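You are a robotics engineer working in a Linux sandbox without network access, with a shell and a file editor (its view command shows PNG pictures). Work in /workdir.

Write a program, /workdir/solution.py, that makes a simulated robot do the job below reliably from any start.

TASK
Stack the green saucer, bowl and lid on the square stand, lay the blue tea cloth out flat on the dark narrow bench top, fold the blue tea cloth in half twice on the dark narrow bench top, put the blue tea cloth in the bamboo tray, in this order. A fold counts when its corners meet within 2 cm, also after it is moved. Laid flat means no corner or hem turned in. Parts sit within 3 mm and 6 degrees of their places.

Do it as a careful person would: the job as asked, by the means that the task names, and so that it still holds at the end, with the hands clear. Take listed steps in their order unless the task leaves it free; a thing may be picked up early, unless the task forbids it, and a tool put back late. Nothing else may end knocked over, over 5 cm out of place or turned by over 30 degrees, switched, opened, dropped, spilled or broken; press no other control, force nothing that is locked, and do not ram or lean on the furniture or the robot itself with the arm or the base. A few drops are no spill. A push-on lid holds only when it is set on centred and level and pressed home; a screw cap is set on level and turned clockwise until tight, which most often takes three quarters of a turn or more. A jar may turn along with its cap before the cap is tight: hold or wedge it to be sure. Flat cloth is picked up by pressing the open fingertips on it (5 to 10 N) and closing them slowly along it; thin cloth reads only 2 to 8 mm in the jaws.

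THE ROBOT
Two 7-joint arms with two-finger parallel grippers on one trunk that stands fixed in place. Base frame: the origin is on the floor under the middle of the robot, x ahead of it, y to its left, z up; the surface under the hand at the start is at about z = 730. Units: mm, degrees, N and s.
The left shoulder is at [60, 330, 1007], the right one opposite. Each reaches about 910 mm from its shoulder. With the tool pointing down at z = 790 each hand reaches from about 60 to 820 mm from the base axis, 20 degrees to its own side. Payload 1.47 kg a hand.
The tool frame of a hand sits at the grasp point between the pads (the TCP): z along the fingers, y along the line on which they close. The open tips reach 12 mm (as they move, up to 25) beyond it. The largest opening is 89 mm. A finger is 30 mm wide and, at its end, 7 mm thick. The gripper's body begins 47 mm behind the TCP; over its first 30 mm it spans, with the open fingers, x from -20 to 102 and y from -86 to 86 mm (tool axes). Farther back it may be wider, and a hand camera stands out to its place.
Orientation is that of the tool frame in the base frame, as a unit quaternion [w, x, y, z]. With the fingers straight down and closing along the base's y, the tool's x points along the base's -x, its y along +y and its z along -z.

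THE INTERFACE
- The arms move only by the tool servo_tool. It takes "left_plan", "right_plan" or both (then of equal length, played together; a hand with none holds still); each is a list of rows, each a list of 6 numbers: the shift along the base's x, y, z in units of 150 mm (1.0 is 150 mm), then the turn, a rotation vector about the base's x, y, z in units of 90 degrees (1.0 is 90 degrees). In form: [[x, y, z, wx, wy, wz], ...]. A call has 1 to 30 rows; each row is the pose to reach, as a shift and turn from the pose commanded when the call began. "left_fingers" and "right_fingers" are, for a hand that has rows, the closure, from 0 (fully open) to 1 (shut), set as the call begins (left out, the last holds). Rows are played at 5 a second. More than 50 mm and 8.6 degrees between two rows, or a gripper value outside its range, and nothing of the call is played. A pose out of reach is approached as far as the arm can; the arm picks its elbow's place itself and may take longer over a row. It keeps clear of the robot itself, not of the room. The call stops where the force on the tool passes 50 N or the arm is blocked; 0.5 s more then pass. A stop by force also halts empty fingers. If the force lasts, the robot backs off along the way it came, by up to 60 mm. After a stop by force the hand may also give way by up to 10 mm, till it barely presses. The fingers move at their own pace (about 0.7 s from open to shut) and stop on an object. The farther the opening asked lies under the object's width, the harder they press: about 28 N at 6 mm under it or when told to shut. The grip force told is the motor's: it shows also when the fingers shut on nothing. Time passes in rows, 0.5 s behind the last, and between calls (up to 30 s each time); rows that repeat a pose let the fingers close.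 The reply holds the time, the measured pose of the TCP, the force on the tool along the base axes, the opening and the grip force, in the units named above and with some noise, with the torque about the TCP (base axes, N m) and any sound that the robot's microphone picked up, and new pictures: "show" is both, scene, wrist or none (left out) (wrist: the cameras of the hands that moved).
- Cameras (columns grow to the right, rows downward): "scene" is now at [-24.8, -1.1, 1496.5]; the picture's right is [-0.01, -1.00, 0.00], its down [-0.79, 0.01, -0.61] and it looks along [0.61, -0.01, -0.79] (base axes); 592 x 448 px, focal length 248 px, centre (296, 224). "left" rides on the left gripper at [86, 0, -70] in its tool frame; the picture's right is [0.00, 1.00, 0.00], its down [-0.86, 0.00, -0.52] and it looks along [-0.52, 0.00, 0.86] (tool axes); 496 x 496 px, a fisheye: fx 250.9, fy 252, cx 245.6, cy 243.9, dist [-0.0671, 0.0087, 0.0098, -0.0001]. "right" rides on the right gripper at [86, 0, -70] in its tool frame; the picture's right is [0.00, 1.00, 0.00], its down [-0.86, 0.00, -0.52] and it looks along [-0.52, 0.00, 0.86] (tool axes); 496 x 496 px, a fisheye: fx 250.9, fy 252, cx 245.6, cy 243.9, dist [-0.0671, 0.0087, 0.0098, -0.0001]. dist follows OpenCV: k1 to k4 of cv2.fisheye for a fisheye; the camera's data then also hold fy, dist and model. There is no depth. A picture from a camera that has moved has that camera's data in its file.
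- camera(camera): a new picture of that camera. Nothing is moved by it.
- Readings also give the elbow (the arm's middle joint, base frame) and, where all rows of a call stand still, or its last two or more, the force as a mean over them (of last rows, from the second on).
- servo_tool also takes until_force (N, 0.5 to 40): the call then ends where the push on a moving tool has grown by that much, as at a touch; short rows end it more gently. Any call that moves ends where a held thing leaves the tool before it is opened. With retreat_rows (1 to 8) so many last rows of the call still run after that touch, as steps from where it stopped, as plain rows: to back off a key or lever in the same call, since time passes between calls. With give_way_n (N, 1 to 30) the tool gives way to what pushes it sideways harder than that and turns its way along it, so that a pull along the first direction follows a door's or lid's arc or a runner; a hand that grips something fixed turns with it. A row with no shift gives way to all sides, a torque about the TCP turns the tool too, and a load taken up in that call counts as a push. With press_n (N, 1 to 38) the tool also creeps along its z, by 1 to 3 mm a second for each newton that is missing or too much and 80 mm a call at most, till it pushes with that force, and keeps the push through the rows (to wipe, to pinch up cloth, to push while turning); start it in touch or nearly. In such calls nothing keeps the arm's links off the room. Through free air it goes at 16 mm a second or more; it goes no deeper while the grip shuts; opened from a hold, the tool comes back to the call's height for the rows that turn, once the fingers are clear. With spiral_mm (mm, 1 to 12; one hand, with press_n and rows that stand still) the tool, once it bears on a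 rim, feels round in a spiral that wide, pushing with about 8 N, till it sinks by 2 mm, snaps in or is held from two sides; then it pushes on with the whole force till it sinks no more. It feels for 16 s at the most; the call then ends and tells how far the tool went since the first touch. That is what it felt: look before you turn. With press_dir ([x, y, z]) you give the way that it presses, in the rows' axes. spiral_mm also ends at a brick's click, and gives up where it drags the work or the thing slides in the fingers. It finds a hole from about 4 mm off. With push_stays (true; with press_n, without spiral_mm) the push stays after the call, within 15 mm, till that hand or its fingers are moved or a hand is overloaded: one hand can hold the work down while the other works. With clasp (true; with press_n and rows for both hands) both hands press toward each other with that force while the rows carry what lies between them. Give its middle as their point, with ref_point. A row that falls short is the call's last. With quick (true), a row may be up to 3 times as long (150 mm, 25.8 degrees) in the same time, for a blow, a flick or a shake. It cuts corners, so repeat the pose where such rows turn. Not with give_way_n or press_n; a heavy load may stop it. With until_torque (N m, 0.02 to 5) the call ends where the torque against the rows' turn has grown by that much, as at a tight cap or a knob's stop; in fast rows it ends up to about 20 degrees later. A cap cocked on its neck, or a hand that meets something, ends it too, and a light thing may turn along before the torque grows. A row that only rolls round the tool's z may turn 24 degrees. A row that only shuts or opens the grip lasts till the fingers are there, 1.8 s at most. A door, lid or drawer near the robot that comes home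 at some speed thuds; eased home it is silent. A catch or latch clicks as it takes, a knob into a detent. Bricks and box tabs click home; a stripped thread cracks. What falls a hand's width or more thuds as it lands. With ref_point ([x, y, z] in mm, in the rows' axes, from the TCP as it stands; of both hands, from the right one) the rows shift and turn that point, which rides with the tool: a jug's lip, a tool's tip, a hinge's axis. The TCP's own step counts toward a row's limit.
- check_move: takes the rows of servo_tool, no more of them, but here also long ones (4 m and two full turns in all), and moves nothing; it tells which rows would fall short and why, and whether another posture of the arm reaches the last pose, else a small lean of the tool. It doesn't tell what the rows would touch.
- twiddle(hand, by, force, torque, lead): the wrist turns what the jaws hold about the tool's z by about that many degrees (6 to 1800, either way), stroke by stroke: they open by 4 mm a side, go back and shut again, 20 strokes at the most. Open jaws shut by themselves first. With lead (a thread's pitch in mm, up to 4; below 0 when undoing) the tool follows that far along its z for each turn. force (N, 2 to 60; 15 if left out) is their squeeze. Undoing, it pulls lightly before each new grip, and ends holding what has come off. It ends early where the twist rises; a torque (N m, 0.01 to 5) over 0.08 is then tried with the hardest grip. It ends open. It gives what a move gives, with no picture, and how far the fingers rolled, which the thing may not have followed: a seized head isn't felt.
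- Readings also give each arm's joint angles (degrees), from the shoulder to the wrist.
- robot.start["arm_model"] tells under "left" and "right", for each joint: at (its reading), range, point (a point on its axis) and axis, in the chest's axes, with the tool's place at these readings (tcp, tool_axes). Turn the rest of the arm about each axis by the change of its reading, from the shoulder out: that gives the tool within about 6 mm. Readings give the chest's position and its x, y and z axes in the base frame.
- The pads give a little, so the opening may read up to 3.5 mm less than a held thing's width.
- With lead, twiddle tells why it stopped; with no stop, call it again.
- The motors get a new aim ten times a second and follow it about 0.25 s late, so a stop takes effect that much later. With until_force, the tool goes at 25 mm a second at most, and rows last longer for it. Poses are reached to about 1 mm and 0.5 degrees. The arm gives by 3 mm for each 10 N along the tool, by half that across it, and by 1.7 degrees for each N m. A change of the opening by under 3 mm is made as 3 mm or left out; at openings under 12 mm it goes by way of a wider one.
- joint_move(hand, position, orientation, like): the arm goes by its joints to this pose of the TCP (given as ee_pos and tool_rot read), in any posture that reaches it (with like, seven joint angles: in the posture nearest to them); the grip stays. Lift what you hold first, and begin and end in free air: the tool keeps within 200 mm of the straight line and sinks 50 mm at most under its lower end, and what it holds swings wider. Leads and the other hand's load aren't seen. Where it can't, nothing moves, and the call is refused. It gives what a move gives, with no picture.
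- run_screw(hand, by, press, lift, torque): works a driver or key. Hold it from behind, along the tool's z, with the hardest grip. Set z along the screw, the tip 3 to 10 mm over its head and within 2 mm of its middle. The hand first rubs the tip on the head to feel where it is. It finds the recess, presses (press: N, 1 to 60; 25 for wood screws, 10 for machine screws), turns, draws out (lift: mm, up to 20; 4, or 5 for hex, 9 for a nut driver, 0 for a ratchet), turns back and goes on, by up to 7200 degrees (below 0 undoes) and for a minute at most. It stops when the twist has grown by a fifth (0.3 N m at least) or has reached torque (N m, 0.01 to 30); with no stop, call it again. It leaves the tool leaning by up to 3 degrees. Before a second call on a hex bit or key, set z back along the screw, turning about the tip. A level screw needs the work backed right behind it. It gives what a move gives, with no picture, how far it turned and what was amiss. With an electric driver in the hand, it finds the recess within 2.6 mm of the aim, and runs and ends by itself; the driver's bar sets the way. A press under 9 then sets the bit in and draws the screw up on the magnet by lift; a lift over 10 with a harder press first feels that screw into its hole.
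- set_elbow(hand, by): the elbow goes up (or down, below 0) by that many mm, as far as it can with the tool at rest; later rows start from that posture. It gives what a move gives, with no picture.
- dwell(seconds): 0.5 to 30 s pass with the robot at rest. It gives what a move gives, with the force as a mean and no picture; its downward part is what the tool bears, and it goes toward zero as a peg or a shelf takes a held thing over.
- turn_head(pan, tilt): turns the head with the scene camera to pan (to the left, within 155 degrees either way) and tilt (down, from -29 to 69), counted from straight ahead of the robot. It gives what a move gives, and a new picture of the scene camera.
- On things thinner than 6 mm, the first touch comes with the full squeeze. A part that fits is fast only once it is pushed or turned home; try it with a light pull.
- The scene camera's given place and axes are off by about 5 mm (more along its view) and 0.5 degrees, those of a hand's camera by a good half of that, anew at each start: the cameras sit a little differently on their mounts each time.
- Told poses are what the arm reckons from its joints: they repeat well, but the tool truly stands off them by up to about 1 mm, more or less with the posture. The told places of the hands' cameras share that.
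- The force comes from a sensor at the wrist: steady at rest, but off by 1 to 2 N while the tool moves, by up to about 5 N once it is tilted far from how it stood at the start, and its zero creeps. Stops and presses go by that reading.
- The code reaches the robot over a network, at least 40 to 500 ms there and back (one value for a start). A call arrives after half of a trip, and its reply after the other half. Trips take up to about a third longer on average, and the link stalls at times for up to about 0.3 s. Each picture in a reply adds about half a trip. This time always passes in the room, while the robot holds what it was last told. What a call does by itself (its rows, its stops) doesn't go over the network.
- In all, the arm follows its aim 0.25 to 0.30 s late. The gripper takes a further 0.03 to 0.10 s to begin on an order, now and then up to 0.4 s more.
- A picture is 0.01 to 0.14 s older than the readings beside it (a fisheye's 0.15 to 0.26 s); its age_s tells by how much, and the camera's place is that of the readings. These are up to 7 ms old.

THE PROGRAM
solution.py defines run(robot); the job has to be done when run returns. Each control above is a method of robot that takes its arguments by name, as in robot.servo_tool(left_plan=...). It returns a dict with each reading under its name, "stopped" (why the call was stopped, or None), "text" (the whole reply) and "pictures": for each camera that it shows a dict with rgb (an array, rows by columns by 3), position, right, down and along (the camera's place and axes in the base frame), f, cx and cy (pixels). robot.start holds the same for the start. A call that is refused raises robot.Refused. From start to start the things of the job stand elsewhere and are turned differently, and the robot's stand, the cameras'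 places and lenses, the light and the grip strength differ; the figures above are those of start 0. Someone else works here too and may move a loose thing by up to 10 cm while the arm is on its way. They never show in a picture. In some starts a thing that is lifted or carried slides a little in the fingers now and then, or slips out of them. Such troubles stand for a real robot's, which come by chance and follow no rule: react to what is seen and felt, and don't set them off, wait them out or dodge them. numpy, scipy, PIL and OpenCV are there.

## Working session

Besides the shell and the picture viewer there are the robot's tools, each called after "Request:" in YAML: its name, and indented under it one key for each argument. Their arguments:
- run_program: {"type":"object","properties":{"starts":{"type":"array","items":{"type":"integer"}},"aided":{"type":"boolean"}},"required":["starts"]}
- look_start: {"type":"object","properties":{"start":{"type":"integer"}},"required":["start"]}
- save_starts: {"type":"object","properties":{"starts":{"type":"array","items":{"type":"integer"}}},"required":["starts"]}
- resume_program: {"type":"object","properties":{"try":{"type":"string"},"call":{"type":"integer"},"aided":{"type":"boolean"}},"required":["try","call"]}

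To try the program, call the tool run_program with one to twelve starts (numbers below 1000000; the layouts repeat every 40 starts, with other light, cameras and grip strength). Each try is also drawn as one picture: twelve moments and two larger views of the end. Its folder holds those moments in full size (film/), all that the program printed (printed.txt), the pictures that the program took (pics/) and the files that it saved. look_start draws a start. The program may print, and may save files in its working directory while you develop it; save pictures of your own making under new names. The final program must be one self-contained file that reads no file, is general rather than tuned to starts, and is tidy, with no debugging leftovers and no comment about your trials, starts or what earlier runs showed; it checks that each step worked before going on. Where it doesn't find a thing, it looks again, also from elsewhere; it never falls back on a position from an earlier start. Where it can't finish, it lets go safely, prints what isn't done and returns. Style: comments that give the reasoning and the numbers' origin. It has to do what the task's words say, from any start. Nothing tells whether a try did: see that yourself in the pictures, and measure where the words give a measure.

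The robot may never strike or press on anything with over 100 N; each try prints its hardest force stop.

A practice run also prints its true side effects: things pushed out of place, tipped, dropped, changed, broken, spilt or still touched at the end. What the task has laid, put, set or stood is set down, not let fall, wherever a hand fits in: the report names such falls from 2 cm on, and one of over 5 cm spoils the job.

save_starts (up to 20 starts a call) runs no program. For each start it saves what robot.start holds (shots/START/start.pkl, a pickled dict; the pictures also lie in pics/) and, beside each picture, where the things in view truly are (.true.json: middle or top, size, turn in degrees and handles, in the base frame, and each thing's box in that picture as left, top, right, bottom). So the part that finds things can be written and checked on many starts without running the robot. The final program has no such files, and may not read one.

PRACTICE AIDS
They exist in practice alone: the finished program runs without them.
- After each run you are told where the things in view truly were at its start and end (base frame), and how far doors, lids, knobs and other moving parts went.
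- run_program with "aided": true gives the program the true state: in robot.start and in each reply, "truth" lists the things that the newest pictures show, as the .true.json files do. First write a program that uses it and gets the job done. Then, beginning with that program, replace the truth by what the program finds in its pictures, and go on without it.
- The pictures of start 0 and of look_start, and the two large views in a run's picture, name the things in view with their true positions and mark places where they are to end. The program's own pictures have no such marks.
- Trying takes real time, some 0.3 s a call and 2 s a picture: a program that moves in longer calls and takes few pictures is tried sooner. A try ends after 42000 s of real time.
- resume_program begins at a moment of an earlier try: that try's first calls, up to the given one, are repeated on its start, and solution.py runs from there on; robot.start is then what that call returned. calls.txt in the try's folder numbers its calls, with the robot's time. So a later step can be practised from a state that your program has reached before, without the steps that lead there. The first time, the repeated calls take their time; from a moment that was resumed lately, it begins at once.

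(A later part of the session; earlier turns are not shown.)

```bash
cd /workdir; cat src/d_cloth.py src/i_fold.py src/j_job.py
```

```text
# ---------------------------------------------------------------- finding the cloth

FULL = 280.0            # the cloth's side when it is quite smooth
CLOTH = 270.0           # and with the crinkles that it has from lying in a heap
HALF = FULL / 2
FLAT = CLOTH + 8        # the outline in a picture takes in the cloth's thickness and some blur
PITCH = CLOTH / 8       # of the white stripes; the first runs along one edge, so the opposite edge is plain


def line_through(points):
    """A line as a point and a direction."""
    return points.mean(0), np.linalg.svd(points - points.mean(0), full_matrices=False)[2][0]


def crossing(a, b):
    return a[0] + a[1] * np.linalg.lstsq(np.column_stack([a[1], -b[1]]), b[0] - a[0], rcond=None)[0][0]


class Corner(NamedTuple):
    """A tip of the cloth's outline."""
    place: np.ndarray
    sides: np.ndarray   # directions of the two sides, away from the tip: onward round the outline, and back
    arc: float          # how far round the outline it lies
    likeness: float     # to a real corner, from 0 to 1; a fold can make a tip too
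    crossed: int        # the side on which the stripes end
    striped: bool       # whether a stripe runs along the other side


class Cloth:
    """The cloth's outline, anticlockwise at 1 mm steps, as one picture shows it at height z."""

    def __init__(self, view, outline, z, whole):
        self.view, self.outline, self.z, self.whole = view, outline, z, whole
        self.middle = (outline.min(0) + outline.max(0)) / 2
        self.corners, self.dent = self.four_sides()
        near_right, far_right, far_left, near_left = self.corners
        self.depths = norm(np.array([far_left - near_left, far_right - near_right]))
        self.widths = norm(np.array([near_left - near_right, far_left - far_right]))
        self.diagonals = norm(self.corners[:2] - self.corners[2:])
        self.yaw = bearing(far_left + far_right - near_left - near_right)

    def four_sides(self):
        """The four-sided figure that fits the outline, anticlockwise from its near right corner; and the
        farthest that it is from the outline, which a corner or a piece of hem turned in makes large."""
        centre, _, yaw = cv2.minAreaRect(self.outline.astype(np.float32))
        axes = unit(wrap(yaw, 90) + np.array([0, 90])).T
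        own = (self.outline - centre) @ axes.T
        own /= np.abs(own).max(0)
        lines = []
        for axis, way in ((0, -1), (1, -1), (0, 1), (1, 1)):
            run = self.outline[(way * own[:, axis] > np.abs(own[:, 1 - axis])) & (np.abs(own[:, 1 - axis]) < 0.8)]
            if len(run) < 20:
                return centre + 50 * unit(np.arange(225, 585, 90)).T, np.inf
            lines.append(line_through(run))
        corners = np.array([crossing(lines[i], lines[(i + 1) % 4]) for i in range(4)])
        border = np.linspace(corners, np.roll(corners, 1, 0), 30).reshape(-1, 1, 2)
        return corners, norm(border - self.outline).min(1).max()

    def measures(self, depth, width, within, dent):
        """Whether it is a rectangle of this size along x and y."""
        return (self.whole and self.dent < dent and np.ptp(self.diagonals) < 2.5 * within
                and np.abs([self.depths - depth, self.widths - width]).max() < within)

    def flaws(self):
        """All the millimetres by which it differs from a flat square."""
        return np.abs([self.depths - FLAT, self.widths - FLAT]).sum() + np.ptp(self.diagonals) + self.dent

    def lies_open(self):
        """Whether it is about flat, but for a pleat along y."""
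        return self.dent < 18 and np.abs(self.widths - FLAT).max() < 16 and abs(self.yaw) < 20 and self.depths.min() > 170

    def is_flat(self):
        """A crease dents the outline by up to 9 mm; a corner or a hem can't be turned in by so little."""
        return self.measures(FLAT, FLAT, within=8, dent=9.5)

    def is_halved(self):
        """Whether it is a neat strip, along y or along x. What overhangs the front edge is not in the outline."""
        return (self.measures(HALF + 3, FULL + 1, within=9, dent=9)
                or self.measures(FULL - 16, HALF + 3, within=25, dent=9) and np.abs(self.widths - HALF - 3).max() < 9)

    def is_quartered(self):
        """Whether it is a neat packet. A layer that is out by 2 cm makes it at least 1 cm longer."""
        return self.measures(HALF + 4, HALF + 4, within=9, dent=10)

    def shows_in(self, view):
        """Whether another picture has the cloth where this one has it."""
        along = np.gradient(self.outline, axis=0)
        inward = along[:, ::-1] * [-1, 1]
        agree = []
        for way in (1, -1):
            points = at_height(self.outline + 12 * way * inward, self.z)
            points = points[view.sees(points)]
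            agree += list((view.sample(view.red - view.blue, points) < 0.12) == (way > 0))
        return len(agree) < 40 or np.mean(agree) > 0.8

    def tips(self):
        """The outline's tips, each compared with the stripes of a real corner."""
        count = len(self.outline)
        onward, back = (np.roll(self.outline, shift, 0) - self.outline for shift in (-16, 16))
        angle = np.degrees(np.angle((back @ [1, 1j]) / (onward @ [1, 1j]))) % 360
        sharpest = (angle == ndimage.minimum_filter1d(angle, 33, mode="wrap")) & (angle < 150)
        tips = []
        for i in np.flatnonzero(sharpest):
            lines = [line_through(self.outline[(i + way * np.arange(4, 28)) % count]) for way in (1, -1)]
            sides = np.array([side * np.sign(side @ (point - self.outline[i])) for point, side in lines])
            opening = np.degrees(np.arccos(np.clip(sides[0] @ sides[1], -1, 1)))
            if 35 < opening < 140:
                place = crossing(*lines)
                likeness, crossed, striped = max((self.likeness(place, sides, crossed, striped), crossed, striped)
                                                 for crossed in (0, 1) for striped in (False, True))
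                squareness = np.exp(-((opening - 90) / 40) ** 2 - (norm(place - self.outline[i]) / 12) ** 2)
                # A corner that is curled or doubled hides its stripes, but makes a sharper tip than most folds do.
                sharpness = np.interp(opening, (55, 80), (0.4, 0))
                tips.append(Corner(place, sides, i, max(likeness * squareness, sharpness), crossed, striped))
        return tips

    def likeness(self, place, sides, crossed, striped):
        """Correlation of the pattern near a tip with one kind of corner, allowing for some crumpling."""
        u, v = np.meshgrid(np.arange(3.0, 48), np.arange(3.0, 26, 2))
        best = -1.0
        for skew in np.arange(-0.3, 0.31, 0.15):
            points = place + (u + skew * v * u / PITCH)[..., None] * sides[crossed] + v[..., None] * sides[1 - crossed]
            # In green the bench is as dark as the blue, so only a stripe is bright.
            white = self.view.sample(self.view.rgb[..., 1], at_height(points, self.z))
            for second in np.arange(-6, 4.1, 2) + (PITCH + 2.5 if striped else PITCH - 2.5):
                pattern = np.exp(-((u - second) / 4) ** 2) + striped * np.exp(-((u - 2.5) / 4) ** 2)
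                best = max(best, np.corrcoef(white.ravel(), pattern.ravel())[0, 1])
        return best


def find_cloth(view, wall, z=BENCH_Z + 1):
    """The largest blue patch with its white stripes, or None."""
    points, free = bench_points(view, wall, z, 1.0)
    warm, light = view.sample(view.red - view.blue, points), view.sample(view.light, points)
    blue = free & (warm < -0.12) & (view.sample(view.blue, points) > 0.1)
    brown = free & (warm > 0.18)
    if not (blue.any() and brown.any()):
        return None
    near_blue = ndimage.binary_dilation(blue, iterations=7)
    white = free & near_blue & (warm < 0.5 * np.median(warm[brown])) & (light > np.median(light[brown]) - 0.3)
    mask = ndimage.binary_opening(ndimage.binary_closing(blue | white, iterations=2), iterations=2)
    contours = cv2.findContours(mask.astype(np.uint8), cv2.RETR_EXTERNAL, cv2.CHAIN_APPROX_NONE)[0]
    cells = max(contours, key=cv2.contourArea, default=np.zeros((1, 1, 2), np.int32))
    if cv2.contourArea(cells) < 3000:
        return None
    rim = points[cells[:, 0, 1], cells[:, 0, 0]]
    whole = all(view.sees(rim + [*(5 * unit(angle)), 0]).all() for angle in (0, 90, 180, 270))
    rim = ndimage.gaussian_filter1d(rim[:, :2], 1.5, axis=0, mode="wrap")
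    if cv2.contourArea(rim.astype(np.float32), oriented=True) < 0:
        rim = rim[::-1]
    arc = np.cumsum(norm(rim - np.roll(rim, 1, 0)))
    steps = np.arange(arc[0], arc[-1])
    return Cloth(view, np.stack([np.interp(steps, arc, column) for column in rim.T], -1), z, whole)


# ---------------------------------------------------------------- folding and putting away

def pad_pose(xy, z, gap, toward, lean, yaw):
    """The pose that has the edge of the lower pad at a place and height, the fingers leaning toward a bearing."""
    reach, rise = gap / 2 * unit(lean) + short_by(gap) * unit(lean - 90)
    return pose(xy + reach * unit(toward), BENCH_Z + z + rise, toward + yaw, lean * unit(toward))


class Folder:
    """Folds the flat cloth twice and puts it in the tray.

    A pinched pleat shifts two layers against each other, so once the cloth is
    doubled, it is only slid whole or taken by its faces.
    """

    HAND = "right"      # for what one hand does: the tray is on its side
    OVERHANG = 13.0     # enough for a pad to get under; at 25 mm the end droops

    def __init__(self, hands):
        self.hands, self.bench, self.arms = hands, hands.bench, hands.arms
        self.fold_side = 180.0  # the bearing toward which the last fold faces

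    def persist(self, cloth, z, act, can_act, done):
        """Act on the cloth and look at it again, till it is seen to be done."""
        for _ in range(9):
            try:
                act(cloth)
            except Disturbed as trouble:
                print(f"Folding the cloth: {trouble}; looking again.")
                dprint('  !!', trouble)  # DEV
                self.hands.let_go()
            cloth = self.hands.see(self.HAND, BENCH_Z + z)
            if done(cloth):
                return cloth
            if not can_act(cloth):
                break
        raise Spoilt

    def first_fold(self, flat):
        return self.persist(flat, 2, self.halve, Cloth.is_flat, Cloth.is_halved)

    def second_fold(self, strip):
        return self.persist(strip, 3, self.quarter, Cloth.is_halved, Cloth.is_quartered)

    def store(self, packet):
        return self.persist(packet, 6, self.bring_to_tray, Cloth.is_quartered, self.in_tray)

    def halve(self, cloth):
        """Lift the cloth by the middles of two sides, so that its own weight brings the halves together."""
        hands = self.hands
        near_right, far_right, far_left, near_left = cloth.corners
        ends = {"left": (near_left + far_left) / 2, "right": (near_right + far_right) / 2}
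        across = bearing(ends["left"] - ends["right"])
        poses = {hand: within_reach(hand, pose(end - SIDE[hand] * 20 * unit(across), BENCH_Z, LAYING_YAW[hand] + across - 90))
                 for hand, end in ends.items()}
        span, lane = norm((poses["left"] - poses["right"])[:2]), np.mean(hands.lane())
        hands.pinch(poses, cloth)
        hands.move({hand: [raised(self.arms.at[hand], 100),
                           within_reach(hand, pose((cloth.middle[0] - 30, lane + SIDE[hand] * (span / 2 - 1)),
                                                   BENCH_Z + HALF + 30, LAYING_YAW[hand]))] for hand in HANDS}, step=20, hold=1)
        dev_state('up')  # DEV
        hands.check_held(HANDS)
        # Draw the hanging halves over the front edge, and let go with the fingers trailing so that the fold lies down.
        hands.follow([(-10, 165, 0)], step=20, hold=2)
        hands.follow([(-10, 87, 0), (50, 53, 0), (110, 30, -17), (172, 13, -35)], step=20, hold=1)
        dev_state('drawn')  # DEV
        self.arms.stay(HANDS, 3, gap=27)
        hands.follow([(200, 48, -35), (170, 130, 0)], step=30)
        hands.expected = np.array([self.bench.edge + 115, lane])

    def turn(self, cloth, middle, by, to, yaw):
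        """Turn a folded cloth under two pressing fingertips to a multiple of 90 degrees, and bring its middle to a place."""
        lean = max((lean_to_reach(self.HAND, xy) for xy in (middle, to)), key=norm)
        self.hands.touch({self.HAND: pose(middle, BENCH_Z + 4, yaw + cloth.yaw, lean)}, 70, 5, cloth)
        # The cloth lags behind the fingers by about a twentieth.
        self.fold_side += by
        self.hands.slide({self.HAND: to - middle}, 5, {self.HAND: 1.05 * (by - cloth.yaw)})
        self.hands.expected = np.asarray(to)

    def quarter(self, strip):
        """Lay the strip along x with its near end a little over the front edge; once it lies so, fold it."""
        x = find_edge(strip.view, self.bench.edge) - self.OVERHANG + HALF
        middle = strip.corners[1:3].mean(0) - HALF * unit(strip.yaw)
        dprint('   over %.1f yaw %.1f' % (x - middle[0] + self.OVERHANG, strip.yaw))  # DEV
        right, left = self.hands.lane()
        if strip.widths.mean() > strip.depths.mean():
            self.turn(strip, strip.corners.mean(0), -90, (x, (right + left) / 2 - 10), -180)
        elif abs(middle[0] - x) > 3 or abs(strip.yaw) > 3.5:
            self.turn(strip, middle, 0, (x, np.clip(middle[1], right + 90, left - 120)), -270)
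        else:
            self.fold_over(strip)

    def fold_over(self, strip):
        """Take the overhanging end by its faces, and carry it over to the other end."""
        hand, hands, arms = self.HAND, self.hands, self.arms
        far, ahead = strip.corners[1:3].mean(0), strip.yaw
        near = far - FULL * unit(ahead)

        def at(along, z, gap, lean):
            return within_reach(hand, pad_pose(near + along * unit(ahead), z, gap, ahead, lean, -90))

        # The lean brings one pad below the bench's top while the other is still above it. Where the bench is near
        # the robot's body, there is only room to lean less and to close higher up.
        lean, closing = (np.interp(self.bench.edge, (205, 255), ends) for ends in ((14, 28), (18, 3)))
        gap, slope = 86, np.tan(np.radians(lean))
        below = max(5 - gap * unit(lean)[1], -22)
        if self.bench.travel(hand, at(-9 - 50 * slope, 60, gap, lean), z=820, gap=gap):
            raise Disturbed("the hand did not get to the front edge")
        if not strip.shows_in(self.bench.picture(hand)):
            raise Disturbed("the cloth was moved")
        arms.go(hand, at(-9, 10, gap, lean), at(-12 + (10 - below) * slope, below, gap, lean), step=8, hold=1)
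        arms.go(hand, at((2 - below) * slope + 1, below, gap, lean), step=3, until_force=3)
        under = (arms.measured(hand)[:2] - at(0, 0, gap, lean)[:2]) @ unit(ahead) - 1
        depth = min(under / unit(lean)[1], 2 - below)   # the end sticks to the pad where it first meets it
        hands.move({hand: [at(under, below, gap, lean), at(under + 2, 2, gap, lean), at(21, closing, gap, lean)]}, step=6, hold=1)
        dev_state('up%.0f' % under); self.bench.picture(hand)  # DEV
        # The jaws are quicker than the arm: closed in one go, the lower pad would push the end over.
        for gap in np.linspace(gap, 14, 6)[1:]:
            arms.go(hand, at(21, closing, gap, lean), gap=gap, hold=1)
        arms.stay([hand], 3, gap=0)
        dev_state('shut'); self.bench.picture(hand)  # DEV
        hands.check_held([hand])
        radius = HALF - depth - 4
        arc = [at(HALF - radius * unit(angle)[0], radius * unit(angle)[1], 0, 30 - angle / 4) for angle in range(30, 170, 20)]
        # The inner layer has the shorter way round the fold and ends 10 mm farther: stop short by half of that.
        hands.move({hand: arc + [at(FULL - depth - 5, 12, 0, -10)]}, step=13, hold=1)
        dev_state('over')  # DEV
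        arms.stay([hand], 3, gap=40)
        hands.withdraw([hand])
        hands.expected, self.fold_side = far - HALF / 2 * unit(ahead), 180.0

    def out_of_tray(self, packet):
        """How far the packet reaches beyond the tray's inside, whose rim is 5 mm thick."""
        tray = self.bench.tray
        return np.abs((packet.outline - tray.place[:2]) @ unit(tray.yaw + np.array([0, 90]))).max() - TRAY_WIDTH / 2 + 5

    def in_tray(self, packet):
        self.bench.locate_tray()
        dprint('   out of tray %.0f' % self.out_of_tray(packet))  # DEV
        return packet.is_quartered() and self.out_of_tray(packet) < 1

    def bring_to_tray(self, packet):
        """Turn the packet till its fold faces the tray from a hand's width off; once it lies so, trail it in."""
        tray, middle = self.bench.tray, packet.corners.mean(0)
        goal = np.array([tray.place[0], self.hands.lane()[0] + HALF / 2 + 70])
        by = wrap(270 - self.fold_side)
        if middle[1] < self.hands.lane()[0]:
            self.turn(packet, middle, 0, tray.place[:2], -270)
        elif by or abs(packet.yaw) > 10 or np.abs(middle - goal).max() > 22:
            self.turn(packet, middle, by, goal, -180 - by)
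        else:
            self.trail_in(packet)

    def trail_in(self, packet):
        """Take the last fold by its two faces and trail the packet over the tray's rim."""
        hand, hands, arms, tray = self.HAND, self.hands, self.arms, self.bench.tray.place
        near_right, far_right = packet.corners[:2]
        fold, back = (near_right + far_right) / 2, bearing(far_right - near_right) + 90

        def at(xy, z, gap, back=90, lean=35):
            return within_reach(hand, pad_pose(np.asarray(xy), z, gap, back, lean, -270))

        def beside(by, z, gap=40):
            return at(fold + by * unit(back), z, gap, back)

        if self.bench.travel(hand, beside(-12, 60), z=820, gap=40):
            raise Disturbed("the hand did not get to the fold")
        if not packet.shows_in(self.bench.picture(hand)):
            raise Disturbed("the cloth was moved")
        hands.move({hand: [beside(-12, 10)]}, step=20, hold=1)
        arms.go(hand, beside(-12, -2), step=3, until_force=2)
        floor = arms.measured(hand)[2] - beside(0, 0)[2] + 1
        # The rounded fold rides up the pad.
        hands.move({hand: [beside(-12, floor), beside(16, floor), beside(24, floor + 8)]}, step=6, hold=1)
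        hands.move({hand: [beside(24, floor + 8, 0)]}, step=10, gap=0, hold=3)
        dev_state('shut')  # DEV
        hands.check_held([hand])
        rim, end = hands.lane()[0], tray[:2] - [0, 63]
        stops = [(rim + 45, 38), (rim - 30, 38), (rim - 100, 26), (end[1], 16)]
        hands.move({hand: [at((tray[0], y), z, 0) for y, z in stops]}, step=12, hold=1)
        dev_state('in')  # DEV
        hands.move({hand: [at(end, 16, 24)]}, gap=24, hold=2)
        hands.move({hand: [at(end - [0, 25], 40, 24), at(end, 130, 24, lean=0)]}, step=15)
        hands.expected = tray[:2]


# ---------------------------------------------------------------- the job

class Job:
    """The steps in their order, and which of them are still to do."""

    STEPS = ("stack the tea set", "lay the cloth flat", "fold the cloth twice", "put the cloth in the tray")
    LANE = 298.0    # the cloth's side, and what it may lie off the middle or askew

    def __init__(self, robot):
        self.bench = Bench(robot)
        self.stacker, self.hands = Stacker(self.bench), ClothHands(self.bench)
        self.left_to_do = list(self.STEPS)
        self.stand_was = None   # where the stand has to be put back

    def stack(self):
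        self.bench.survey()
        for part in PARTS:
            self.stacker.stack(part)
        self.left_to_do = list(self.STEPS[1:])

    def make_room(self):
        missing = self.LANE - np.ptp(self.hands.lane())
        if missing > 0:
            if self.stand_was is None:
                self.stand_was = self.bench.stand.place[:2]
            self.bench.park("right")
            self.stacker.make_room(missing + 20)

    def do_cloth(self):
        for _ in range(3):
            self.left_to_do = list(self.STEPS[1:])
            self.make_room()
            folder = Folder(self.hands)
            try:
                flat = Spreader(self.hands).spread()
                self.left_to_do.pop(0)
                packet = folder.second_fold(folder.first_fold(flat))
                self.left_to_do.pop(0)
                self.bench.locate_tray()
                folder.store(packet)
                self.left_to_do.pop(0)
                return
            except Spoilt:
                print("The folds are not neat; laying the cloth flat again.")
                dprint('  !! SPOILT'); raise Failed('dev bound')  # DEV
        raise Failed("the cloth's folds did not come out neat")

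    def clear_up(self):
        """Put the stand back if it was in the way, and take the hands off the bench."""
        self.bench.park("right")
        if self.stand_was is not None:
            self.stacker.locate_stand()
            if not self.stacker.push_stand(self.stand_was):
                self.left_to_do.append("put the stand back")
        self.bench.park("left")


def run(robot):
    job = Job(robot)
    try:
        job.stack()
        job.do_cloth()
        job.clear_up()
    except (Failed, robot.Refused) as trouble:
        print(f"Stopping: {trouble}.")
        job.hands.let_go()
    print("Not done: " + "; ".join(job.left_to_do) + "." if job.left_to_do else "The job is done.")
```

```bash
cd /workdir; cat runs/070_start91/dev.txt | cut -c1-260; ls runs/070_start91 runs/070_start91/film; cat src/z_log.py
```

```text
edge 400 offset {'left': array([-1.8,  0.3, -1. ]), 'right': array([ 0.2,  2.9, -6.6])} calls 24
STACKED #24 edge 400 lane -160 185
 #26 see     gap 88.7 88.7 | 718,-65,1 691,45,1 785,66,1 745,-142,1 top56 op0.30 | d 186 94 w 173 201 dent 31.5
  fetch [-189.   54.] 0
 #39 see     gap 88.7 54.9 | 541,-13,1 523,101,1 614,121,1 542,-95,2 top42 op0.32 | d 193 94 w 188 180 dent 34.1
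pairs 2.41(0.8 0.9 236/270) 1.31(0.9 0.1 192/255) 1.25(0.3 0.8 214/270) 1.22(0.8 0.1 151/156) 1.11(0.1 0.8 210/248)
  pull [604.  99. 291.] [ 550.  -74. -149.] to 270
 #52 see     gap 0.0 0.0 | 546,-39,1 495,79,1 627,138,1 623,-119,1 top40 op0.38 | d 197 196 w 71 313 dent 26.5
pairs 2.52(0.8 0.9 270/270) 1.42(0.9 0.3 234/270) 1.21(0.1 0.8 248/270) 1.19(0.9 0.1 179/220) 1.19(0.3 0.8 182/190)
   awkward 0
  take [578. 117.  96.   0.   0.] [ 573.  -98. -277.    0.    0.]
 #59 pinched gap 2.5 3.1 | 550,-48,1 489,70,1 613,136,1 606,-99,8 top40 op0.33 
 #61 taut    gap 2.5 2.8 | 554,-113,71 563,128,90 555,136,229 563,-104,235 top288 op0.10 
  variant 2
 #67 opened  gap 50.5 49.6 | 393,-132,-144 391,122,-145 516,136,1 508,-113,1 top13 op0.42 L 254 193 249 186 D 329 300 
 #73 see     gap 50.5 49.6 | 435,-133,1 436,137,1 706,135,1 697,-113,1 top17 op0.89 L 270 270 248 263 D 381 361 | d 280 273 w 257 247 dent 12.7
pairs 2.62(0.9 0.9 277/270) 2.35(0.9 0.8 274/270) 2.13(0.8 0.7 263/270) 1.64(0.7 0.9 266/268)
   awkward 15
  take [451.  88. 180.  11.   0.] [ 683.   90. -167.   12.    3.]
 #79 pinched gap 1.9 1.9 | 438,-121,1 442,125,1 699,131,12 702,-88,1 top17 op0.80 L 246 257 219 266 D 363 336 
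 #81 taut    gap 1.9 1.9 | 548,152,64 560,146,230 559,-114,222 547,-117,69 top280 op0.09 L 167 260 153 269 D 310 309 
  variant 2
 #86 opened  gap 49.6 49.6 | 383,222,-726 484,19,-726 416,-72,-717 439,155,-726 top-689 op0.29 
 #102 END     gap 49.6 49.9 | 383,222,-726 484,19,-726 416,-72,-717 439,155,-726 top-689 op0.29 real 412
runs/070_start91:
calls.txt
dev.txt
film
film.png
log.pkl
pics
printed.txt
solution.py
states.pkl

runs/070_start91/film:
00_0s.png
01_22s.png
02_36s.png
03_59s.png
04_71s.png
05_94s.png
06_108s.png
07_136s.png
08_153s.png
09_182s.png
10_206s.png
11_243s.png


# ================= development only =================
import pickle, time as _time
LOG = []
def truth(rep):
    t = rep.get('truth') or []
    if isinstance(t, dict): t = t.get('things', t)
    return {x['name']: x for x in t}
TRUE = {}
class Spy:
    def __init__(s, robot):
        s._r = robot; s.start = robot.start; s.Refused = robot.Refused; s.n = 0; s.state = dict(robot.start)
        TRUE.update(truth(robot.start))
    def __getattr__(s, name):
        f = getattr(s._r, name)
        def g(**kw):
            if BEN[0] is not None: STATES[s.n]=snapshot(BEN[0])
            rep = f(**kw); s.n += 1
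            s.state.update({k: v for k, v in rep.items() if k != 'pictures'})
            TRUE.update(truth(rep))
            bad = [l for l in rep.get('text', '').split('\n') if 'out of reach' in l]
            if name != 'check_move' and (rep.get('stopped') or bad) and 'as was asked' not in str(rep.get('stopped')): dprint('   [%d] %s' % (s.n, str(rep.get('stopped') or bad[0])[:170]))
            if rep.get('pictures'):
                LOG.append(dict(n=s.n, tag=TAG[0], pictures=rep['pictures'], truth=truth(rep), state={k: v for k, v in s.state.items() if k.startswith(('left_', 'right_', 'clock'))}))
            return rep
        return g
TAG = ['']
BEN=[None]; STATES={}
def snapshot(B):
    return dict(wall=B.wall,offset={h:list(v) for h,v in B.offset.items()},stand=B.stand and [list(B.stand.place),B.stand.yaw],tray=B.tray and [list(B.tray.place),B.tray.yaw],at={h:list(v) for h,v in B.arms.at.items()})
def save_log():
    if BEN[0] is not None: STATES[SPY[0].n]=snapshot(BEN[0])
    pickle.dump(LOG, open('log.pkl', 'wb')); pickle.dump(STATES, open('states.pkl','wb'))
NAME={'green saucer':'green saucer','bowl':'brewing bowl','lid':'brewing bowl lid'}
def _tr(part):
    t=TRUE.get(NAME[part.name]); return t and np.array(t['centre'],float)-[0,0,part.height/2]
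def dev_pick(part,seen,support):
    t=_tr(part)
    if t is not None and (support<.6 or norm(seen-t)>2.5): dprint('   hover err',np.round(seen-t,1),'%.2f'%support)
_ST=[0]
def dev_stand(place,support):
    t=TRUE.get('square brewing stand')
    if t: _ST[0]=place[:2]-t['centre'][:2]
    if support<.35 or norm(np.atleast_1d(_ST[0]))>2: dprint('   stand err',np.round(_ST[0],1),'%.2f'%support)
def dev_hand(part,foot,tilt,support,yaw,slid):
    t=_tr(part); o=''
    if t is not None:
        e=foot-t; e[:2]-=_ST[0]; o='rel err along %.1f across %.1f z %.1f'%(e[:2]@unit(yaw),e[:2]@unit(yaw+90),e[2])
    dprint('   HAND',part.name,o,'tilt %.1f %.2f'%(tilt,support),'slid',np.round(slid,1))

_DF=[None]
def dprint(*a):
    if _DF[0] is None: _DF[0]=open('dev.txt','w')
    print(*a,file=_DF[0],flush=True)
np.set_printoptions(precision=1,suppress=True,linewidth=200)
SPY=[None]
def tc(): return TRUE.get('blue tea cloth')
def dev_state(tag,extra=''):
    s=SPY[0].state; c=tc(); o=''
    if c:
        C=np.array(c['own_corners']); o=' '.join('%.0f,%.0f,%.0f'%(p[0],p[1],p[2]-730) for p in C)+' top%.0f op%.2f'%(c['top_z']-730,c['lies_open'])
        D=sorted(norm(C[i]-C[j]) for i in range(4) for j in range(i))
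        if D[0]>150: o+=' L '+' '.join('%.0f'%v for v in norm(C-np.roll(C,-1,0)))+' D %.0f %.0f'%(norm(C[0]-C[2]),norm(C[1]-C[3]))
        if D[1]<60: o+=' PAIRS %.0f %.0f'%(D[0],D[1]) if D[5]>100 else ' SPREAD %.1f'%D[5]
    dprint(' #%d %-7s gap %.1f %.1f |'%(SPY[0].n,tag,s['left_finger_gap'],s['right_finger_gap']),o,extra)
def dev_cloth(cloth):
    LOG[-1]['offset']=cloth.view.place-np.array(cloth.view.picture['position']); LOG[-1]['see']=cloth.z
    dev_state('see'+('' if cloth.whole else '-cut'),'| d %.0f %.0f w %.0f %.0f dent %.1f'%(*cloth.depths,*cloth.widths,cloth.dent))
def quick_survey(robot):
    robot=Spy(robot); SPY[0]=robot
    B=Bench(robot); TAG[0]='survey'; BEN[0]=B
    B.search_part=lambda p: None; B.search_part=lambda p: np.zeros(3)
    if STATE:
        robot.n=STATE['n']; B.wall=STATE['wall']; B.offset={h:np.array(v) for h,v in STATE['offset'].items()}
        B.stand,B.tray=(Square(np.array(STATE[k][0]),STATE[k][1]) for k in('stand','tray')); B.arms.at={h:np.array(v) for h,v in STATE['at'].items()}
    else: B.survey()
    B.parts={p:B.stand.place+[0,0,p.seat] for p in PARTS}
    dprint('edge %.0f'%B.edge,'offset',B.offset,'calls',robot.n); TAG[0]='cloth'
    return robot,B

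STAGES=[False]
def dev_stage(hands):
    if STAGES[0]: dev_state('stage',' '.join('F%.0f'%SPY[0].state[h+'_contact_force'][2] for h in hands))
def dev_stack():
    try: return 'stack '+' '.join('%.1f/%s'%(norm(np.subtract(TRUE[n]['centre'],TRUE['square brewing stand']['centre'])[:2]),TRUE[n]['tilt']) for n in NAME.values())
    except KeyError: return ''
MAXLAYS=4
import os as _os
STARTNO=int(_os.getcwd().split('start')[-1]) if 'start' in _os.getcwd() else 0
```

```bash
cd /workdir; sed -n 78,88p runs/070_start91/calls.txt | cut -c1-420; cat runs/070_start91/printed.txt | tail -20 | cut -c1-300; cat src/e_bench.py
```

```text
78 192.8 s servo_tool
79 194.1 s servo_tool
80 199.1 s servo_tool
81 200.1 s servo_tool
82 202.8 s servo_tool
83 206.2 s servo_tool
84 210.7 s servo_tool
85 212.5 s servo_tool
86 214.5 s servo_tool
87 219.6 s servo_tool
88 221.4 s servo_tool
FAILED the cloth was not found


# ---------------------------------------------------------------- working over the bench

class Bench:
    """The arms, their cameras, and what has been found on the bench so far."""

    TRAVEL_Z = 850.0        # fingertips clear the finished stack (810) and the heap of cloth

    def __init__(self, robot):
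        self.robot = robot
        self.arms = Arms(robot)
        self.offset = {hand: np.zeros(3) for hand in HANDS}
        self.wall = np.inf
        self.stand = self.tray = None
        self.parts = {}

    @property
    def edge(self):
        return self.wall - BENCH_DEPTH

    # ---- keeping clear

    def room(self, hand, p, gap=MAX_GAP, ignore=None):
        """The least margin in mm that a pose leaves to the wall, the tea set and the ends of the arm's ranges."""
        finger = gap / 2
        hull = np.array([(x, side * y, z) for side in (-1, 1) for x, y, z in (
            (-15, finger + 8, 20), (15, finger + 8, 20), (0, finger + 22, -20),       # fingers
            (-20, 86, -47), (-20, 0, -47), (40, 86, -47), (102, 86, -47), (102, 0, -47),   # body
            (115, 30, -90), (-50, 30, -130))])                                        # camera, wrist
        points = tcp_of(p) + hull @ axes_of(p).T
        margins = [self.wall - points[:, 0].max()]
        for part, place in self.parts.items():
            if part is not ignore:
                margins.append(np.maximum(norm(points[:, :2] - place[:2]) - part.radius,
                                          points[:, 2] - place[2] - part.height).min())
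        low, high = yaw_range(hand, p[:2])
        # Three mm for a degree: the joint's end may be neared, the furniture may not.
        margins.append(20 + 3 * min(p[3] - low, high - p[3]))
        return min(margins)

    def best_yaw(self, hand, poses_at, liked, **options):
        """The yaw nearest to `liked` of those at which all of poses_at(yaw) have room."""
        def worth(yaw):
            return min(25, *(self.room(hand, p, **options) for p in poses_at(yaw))) - abs(yaw - liked) / 100
        return max(SIDE[hand] * np.arange(-40.0, 400.0, 5.0), key=worth)

    def travel(self, hand, target, z=TRAVEL_Z, **options):
        """Go to a pose at height z or above; the hand turns only where it is well off the wall."""
        here = self.arms.at[hand]
        z = max(z, min(here[2], target[2]))
        ends = [raised(p, max(z - p[2], 0)) for p in (here, target)]
        if abs(target[3] - here[3]) > 10:
            back = [p - [max(p[0] - self.wall + 150, 0), 0, 0, 0, 0, 0] for p in ends]
            ends[1:1] = back
        way = [within_reach(hand, p) for p in ends] + [target]
        trouble = self.arms.go(hand, *way, hold=1, **options)
        if trouble == "out of reach":
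            trouble = self.arms.go(hand, *way[-2:], hold=1)
        return trouble

    def park(self, hand):
        """Take a hand out of the other's way and view."""
        here = self.arms.at[hand]
        rest = pose((400, 380 * SIDE[hand]), 970, SIDE[hand] * np.clip(SIDE[hand] * here[3], 60, 300))
        if norm((here - rest)[:3]) > 5:
            self.travel(hand, rest, z=900)
            self.arms.settle_posture(hand, rest)

    # ---- looking

    def picture(self, hand):
        return View(self.robot.camera(camera=hand)["pictures"][hand], self.offset[hand])

    def look(self, hand, xy, z, yaw=None, ahead=10):
        """A picture of a place from fingertip height z. The view is freest 10 degrees ahead of straight down."""
        past = CAMERA[0] - np.tan(np.radians(ahead)) * (z + TIP - CAMERA[2] - BENCH_Z)

        def poses_at(yaw):
            return [within_reach(hand, pose(np.asarray(xy[:2]) + unit(yaw) * past, z, yaw))]

        yaw = self.best_yaw(hand, poses_at, self.arms.at[hand][3] if yaw is None else yaw)
        self.travel(hand, poses_at(yaw)[0])
        return self.picture(hand)

    def search(self, hand, name, find, near=None):
        """Look for a thing where it was, and then from above all along the hand's side of the bench."""
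        lookouts = [(min(self.wall - 240, 660), SIDE[hand] * y) for y in (280, 420, 140, 0, 560)]
        for xy in ([] if near is None else [near]) + lookouts:
            found = find(self.look(hand, xy, 940, 90 * SIDE[hand]))
            if found is not None:
                return found
        raise Failed(f"the {name} was not found")

    def calibrate(self, hand, thing, outline_at, z):
        """Measure the camera's offset on a square thing, and return where that is.

        From opposite yaws a sideways offset shifts the thing opposite ways, and
        an offset in height changes its size.
        """
        views, seen = [], []
        first = self.arms.at[hand][3]
        for yaw in sorted((90 * SIDE[hand], 270 * SIDE[hand]), key=lambda yaw: abs(yaw - first)):
            views.append(self.look(hand, thing.place, z, yaw))
            place, support = views[-1].fit(outline_at(thing.yaw), thing.place, 10, depth=9)
            if support < 0.4:
                return None
            seen.append(place - thing.place)
        terms = np.vstack([np.hstack([np.eye(3)[:, :2], -view.axes.T]) for view in views])
        solution = np.linalg.lstsq(terms, np.concatenate(seen), rcond=None)[0]
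        self.offset[hand] = self.offset[hand] + solution[2:]
        return Square(thing.place + [solution[0], solution[1], 0], thing.yaw)

    def measure(self, hand, name, find, outline_at, z):
        """Find a square thing and calibrate on it; start over if it is moved meanwhile."""
        for _ in range(3):
            thing = self.calibrate(hand, self.search(hand, name, lambda view: find(view, self.wall)), outline_at, z)
            if thing is not None:
                return thing
        raise Failed(f"the {name} could not be measured")

    def survey(self):
        """Bring the arms into a known posture and find the bench, the tray, the stand and the parts."""
        self.arms.move({hand: [pose((350, 280 * SIDE[hand]), 1000, self.arms.at[hand][3])] for hand in HANDS})
        for hand in HANDS:
            self.arms.settle_posture(hand, pose((380, 330 * SIDE[hand]), 1000, 90 * SIDE[hand]))
        wall = find_wall(self.picture("left")) or find_wall(self.picture("right")) \
            or find_wall(self.look("left", (420, 150), 960))
        if wall is None:
            raise Failed("the bench was not found")
        self.wall = wall
        self.tray = self.measure("right", "tray", find_tray, tray_outline, 900)
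        self.wall = find_wall(self.picture("right")) or wall
        self.park("right")
        self.stand = self.measure("left", "stand", find_stand, stand_outline, 850)
        view = self.look("left", (self.wall - 240, self.stand.place[1] + 110), 940, 90)
        for part in PARTS:
            place = find_part(view, self.wall, part, self.stand.place)
            self.parts[part] = self.search_part(part) if place is None else place

    def search_part(self, part):
        return self.search("left", part.name, lambda view: find_part(view, self.wall, part, self.stand.place),
                           self.parts.get(part))

    def locate_tray(self):
        self.tray = self.search("right", "tray", lambda view: find_tray(view, self.wall), self.tray.place)
```

View /workdir/runs/070_start91/film.png

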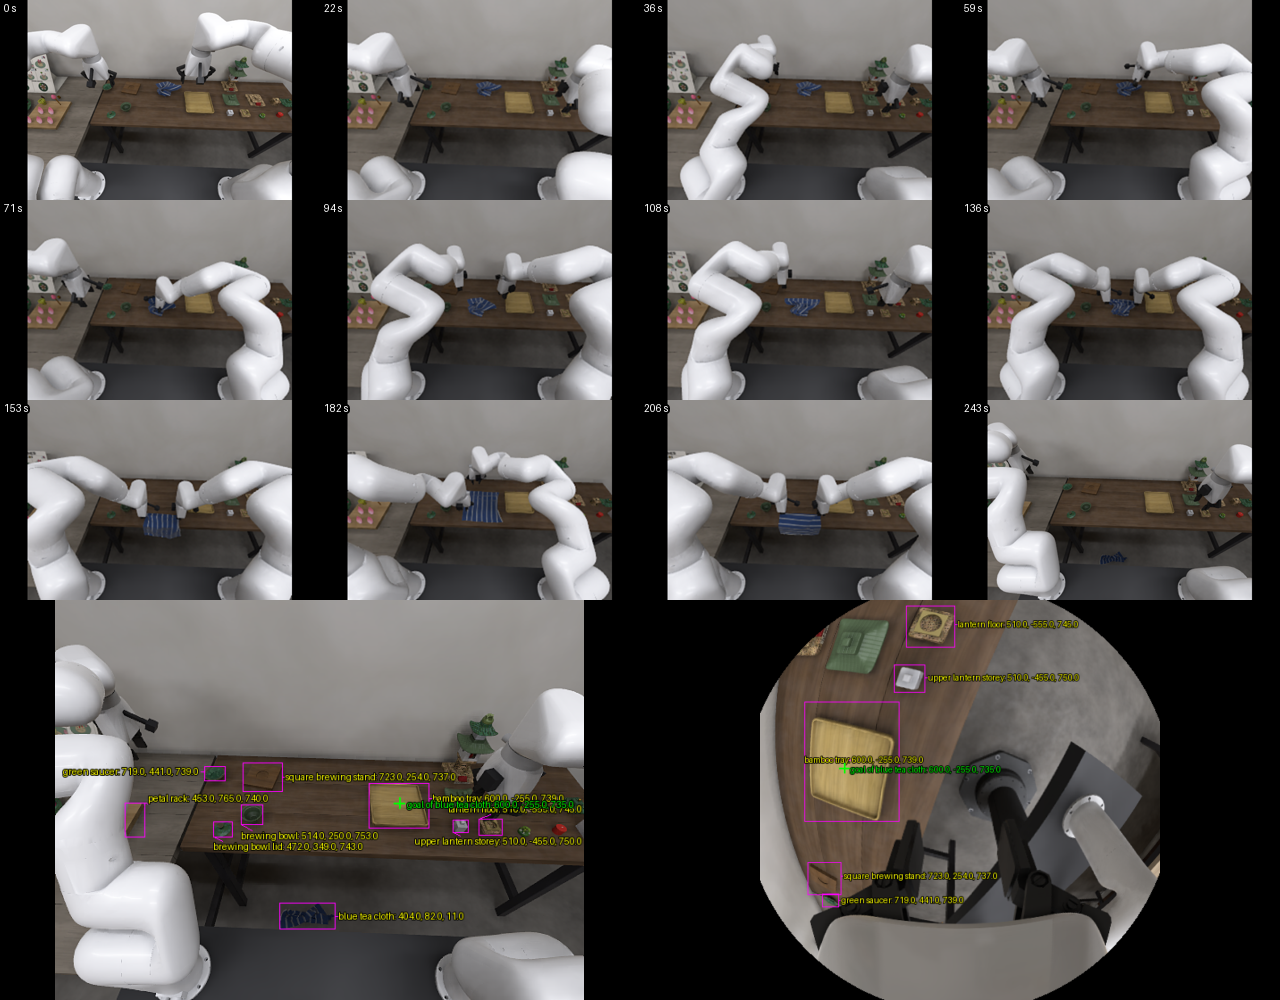

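```bash
cd /workdir; cat runs/070_start11/dev.txt | cut -c1-200; cat ls1.py; cat lv.py; cat mk.sh; cat dev/s1.py dev/full.py
```

```text
edge 400 offset {'left': array([ 2.7, -0.3,  2.9]), 'right': array([ 1.7,  2.6, -8.2])} calls 24
STACKED #24 edge 400 lane -160 185
 #26 see     gap 88.8 88.8 | 718,-65,1 691,45,1 784,66,1 745,-142,1 top56 op0.30 | d 187 95 w 173 203 dent 31.8
  fetch [-190.   55.] 0
 #39 see     gap 88.8 54.8 | 543,-11,1 521,103,1 637,112,1 554,-91,1 top46 op0.32 | d 192 100 w 174 182 dent 25.6
pairs 1.71(0.1 0.9 234/261) 1.55(0.9 0.4 202/270) 1.20(0.9 0.0 153/220) 0.93(0.1 0.2 200/270) 0.88(0.2 0.4 138/254)
  pull [624.  92. 278.] [ 549.  -74. -150.] to 261
 #51 see     gap 0.0 0.0 | 533,-47,1 507,97,1 645,139,1 645,-102,1 top52 op0.42 | d 189 211 w 91 279 dent 21.6
pairs 1.81(0.1 0.9 257/260) 1.58(0.9 0.5 248/270) 1.10(0.9 0.1 130/171) 0.95(0.1 0.2 244/270) 0.91(0.2 0.5 183/260)
   awkward 0
  take [598. 118. 275.   0.  -0.] [ 597.  -89. -270.    0.    0.]
 #59 pinched gap 2.0 2.8 | 533,-49,1 506,97,1 629,138,1 638,-90,1 top47 op0.37 
 #61 taut    gap 2.0 2.0 | 575,-71,74 507,140,122 562,127,231 575,-99,222 top288 op0.12 
  variant 0
 #67 opened  gap 50.4 49.6 | 436,-61,-143 390,122,-137 461,130,1 517,-82,3 top21 op0.32 L 189 155 219 168 D 241 278 
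 #74 see     gap 50.0 49.6 | 421,-61,1 435,127,1 648,132,1 695,-82,2 top20 op0.75 L 189 213 219 275 D 298 334 | d 219 291 w 233 233 dent 12.8
pairs 1.94(0.9 0.8 234/237) 1.57(0.8 0.2 283/270) 1.44(0.2 0.9 206/213) 0.43(0.2 0.2 258/268)
   awkward inf
  fetch [-12.  -2.] -176
 #83 see     gap 55.2 49.6 | 555,142,1 690,9,1 587,-142,1 394,-26,0 top31 op0.61 L 190 183 225 233 D 286 298 | d 197 225 w 240 209 dent 20.9
pairs 2.28(0.9 0.8 230/238) 1.85(0.9 0.9 189/270) 1.49(0.2 0.9 243/270) 1.40(0.9 0.2 294/270) 1.40(0.2 0.9 294/270)
   awkward 5
  take [520.  98. 324.   0.  -0.] [ 644.  -13. -225.    0.    0.]
 #90 pinched gap 2.0 2.0 | 540,133,3 684,1,1 587,-145,1 399,-20,2 top30 op0.59 L 195 175 226 208 D 282 286 
 #92 taut    gap 2.0 2.0 | 553,120,218 566,-100,232 536,-113,64 547,119,57 top282 op0.10 L 221 171 232 161 D 280 281 
  variant 0
 #97 opened  gap 50.0 50.4 | 458,145,5 525,-99,1 392,-110,-149 409,118,-149 top15 op0.39 L 253 201 229 164 D 305 288 
 #104 see     gap 50.0 50.0 | 632,147,7 704,-97,1 429,-117,1 421,106,3 top21 op0.85 L 254 276 223 215 D 333 348 | d 255 287 w 252 247 dent 8.6
pairs 2.61(0.9 0.9 282/270) 1.48(0.3 0.9 256/259) 1.13(0.9 0.2 260/270) 1.09(0.2 0.3 248/270) 1.05(0.9 0.2 239/244)
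   awkward 7
  take [677. -52. 192.   7.   0.] [ 444.  -68. -180.   11.   -0.]
 #110 pinched gap 0.0 2.0 | 645,139,10 694,-108,1 421,-87,12 419,84,2 top17 op0.79 L 252 274 171 233 D 318 335 
  !! the fingers are empty
 #118 see     gap 40.0 40.0 | 645,140,9 693,-112,1 427,-117,3 419,85,3 top18 op0.82 L 257 266 202 233 D 337 337 | d 264 285 w 230 248 dent 11.3
pairs 2.43(0.7 0.9 272/270) 1.25(0.3 0.7 235/242) 1.12(0.9 0.2 267/270) 1.02(0.2 0.3 238/261)
   awkward 7
  take [676. -63. 180.   8.  -1.] [ 444.  -70. -183.   11.   -0.]
 #124 pinched gap 0.0 2.0 | 657,134,9 688,-118,1 420,-83,20 421,80,3 top20 op0.80 L 254 271 164 242 D 322 332 
  !! the fingers are empty
 #132 see     gap 40.0 40.0 | 656,134,9 687,-124,1 423,-117,2 421,81,3 top17 op0.83 L 260 264 198 241 D 343 336 | d 266 284 w 225 252 dent 15.0
pairs 2.43(0.7 0.9 271/270) 1.24(0.3 0.7 231/239) 1.12(0.9 0.2 270/270) 1.02(0.2 0.3 247/263)
   awkward 8
  take [675. -74. 176.   9.  -2.] [ 442.  -70. -184.   11.   -1.]
 #138 pinched gap 1.6 2.4 | 672,120,9 691,-116,1 415,-87,13 426,79,3 top18 op0.76 L 237 278 167 249 D 330 329 
 #140 taut    gap 1.6 2.4 | 539,131,70 554,141,224 538,-126,248 553,-127,72 top280 op0.10 L 155 269 177 258 D 313 308 
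  variant 0
 #146 opened  gap 49.6 49.6 | 380,137,-115 516,149,1 517,-121,1 403,-119,-118 top16 op0.47 L 179 270 165 257 D 314 314 
 #153 see     gap 49.6 49.6 | 452,141,16 695,148,1 697,-121,1 456,-127,2 top17 op0.89 L 244 269 241 268 D 359 364 | d 262 252 w 282 266 dent 8.5
 #166 see     gap 0.0 0.0 | 457,138,15 714,150,1 724,-121,1 458,-126,2 top15 op0.95 L 258 271 266 264 D 372 376 | d 273 278 w 278 272 dent 6.0
 #177 see     gap 0.0 0.0 | 456,138,15 717,152,1 723,-122,1 454,-129,1 top15 op0.97 L 262 274 269 267 D 373 385 | d 275 278 w 281 275 dent 4.2
   heights [ 3.  4.  4. 13.]
 #193 see     gap 0.0 0.0 | 445,148,10 714,154,1 722,-120,1 452,-127,1 top10 op0.99 L 269 274 270 275 D 386 384 | d 278 277 w 283 275 dent 4.5
 #204 see     gap 0.0 0.0 | 446,146,11 716,156,1 722,-118,1 451,-128,1 top11 op0.99 L 270 274 271 274 D 382 388 | d 278 279 w 282 277 dent 5.0
   heights [4. 5. 4. 8.]
FLAT
 #208 END     gap 0.0 0.0 | 446,146,11 716,156,1 722,-118,1 451,-128,1 top11 op0.99 L 270 274 271 274 D 382 388 real 805
# ls1.py run: depths seen after each lay and each later step
import sys,glob,re
for d in sorted(glob.glob('runs/%s_start*'%sys.argv[1]),key=lambda d:(int(d.split('start')[1])//40,d)):
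    o=[]
    for l in open(d+'/dev.txt'):
        if l.startswith('  variant'): o.append('\n    V'+l.split()[1])
        m=re.search(r'\| d (\d+) (\d+) w (\d+) (\d+) dent (\S+)',l)
        if m and o: o.append('%s/%s'%(m[1],m[2])+('' if float(m[5])<8 else '(%.0f)'%float(m[5])))
        elif o and l.startswith('  !!'): o.append('!'+l.split()[-1][:4])
        elif o and re.match('  (fetch|pull|shake)|FLAT',l): o.append(l.split()[0])
        elif o and l.startswith('   heights'): o.append('h%d'%max(map(float,re.findall(r'[\d.]+',l))))
    s=' '.join(o); s=re.sub(r'(\S+ !hand )(\S+ !hand )+',r'\1.. ',s)
    print(d[5:],s)
# lv.py run: look indices just after each lay
import sys,glob,re
o=[]
for d in sorted(glob.glob('runs/%s_start*'%sys.argv[1]),key=lambda d:(int(d.split('start')[1])//40,d)):
    n=0; nxt=False; k=[]
    for l in open(d+'/dev.txt'):
        if l.startswith('  variant') or l.startswith('  take'): nxt=True
        if re.match(r' #\d+ see',l):
            if nxt: k.append(n)
            nxt=False; n+=1
    o.append('%s:%s:'%(sys.argv[1],d.split('start')[1])+':'.join(map(str,k[:int(sys.argv[2])])))
print(' '.join(o))
#!/bin/bash
# mk.sh NAME [run_dir call]
cat src/[a-y]_*.py src/z_log.py dev/$1.py > solution.py
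if [ -n "$2" ]; then python3 - >> solution.py <<P
import pickle,json
s=pickle.load(open('runs/$2/states.pkl','rb'))[$3]; s['n']=$3
print('STATE='+json.dumps(s,default=float))
P
else echo "STATE=None" >> solution.py; fi
python3 -m py_compile solution.py
MAXLAYS=3
def run(robot):
    t0=_time.time()
    robot,B=quick_survey(robot)
    H=ClothHands(B); S=Spreader(H)
    dprint('STACKED #%d edge %.0f lane %.0f %.0f'%(robot.n,B.edge,*H.lane()))
    try: S.spread(); print('flat')
    except (Failed,Disturbed) as e: print('FAILED',e)
    finally: dev_state('END','real %.0f'%(_time.time()-t0)); save_log()
_run=run
def run(robot):
    t0=_time.time()
    robot=Spy(robot); SPY[0]=robot
    J0=Job.stack
    def stack(self):
        B=BEN[0]=self.bench
        if STATE:
            robot.n=STATE['n']; B.wall=STATE['wall']; B.offset={h:np.array(v) for h,v in STATE['offset'].items()}
            B.stand,B.tray=(Square(np.array(STATE[k][0]),STATE[k][1]) for k in('stand','tray')); B.arms.at={h:np.array(v) for h,v in STATE['at'].items()}
            B.parts={p:B.stand.place+[0,0,p.seat] for p in PARTS}; self.stacker.stacked=list(PARTS)
        else: J0(self)
        dprint('STACKED #%d edge %.0f lane %.0f %.0f'%(robot.n,B.edge,*self.hands.lane()), dev_stack())
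    Job.stack=stack
    try: _run(robot)
    finally:
        dev_state('END',dev_stack()+' real %.0f'%(_time.time()-t0)); save_log()
```

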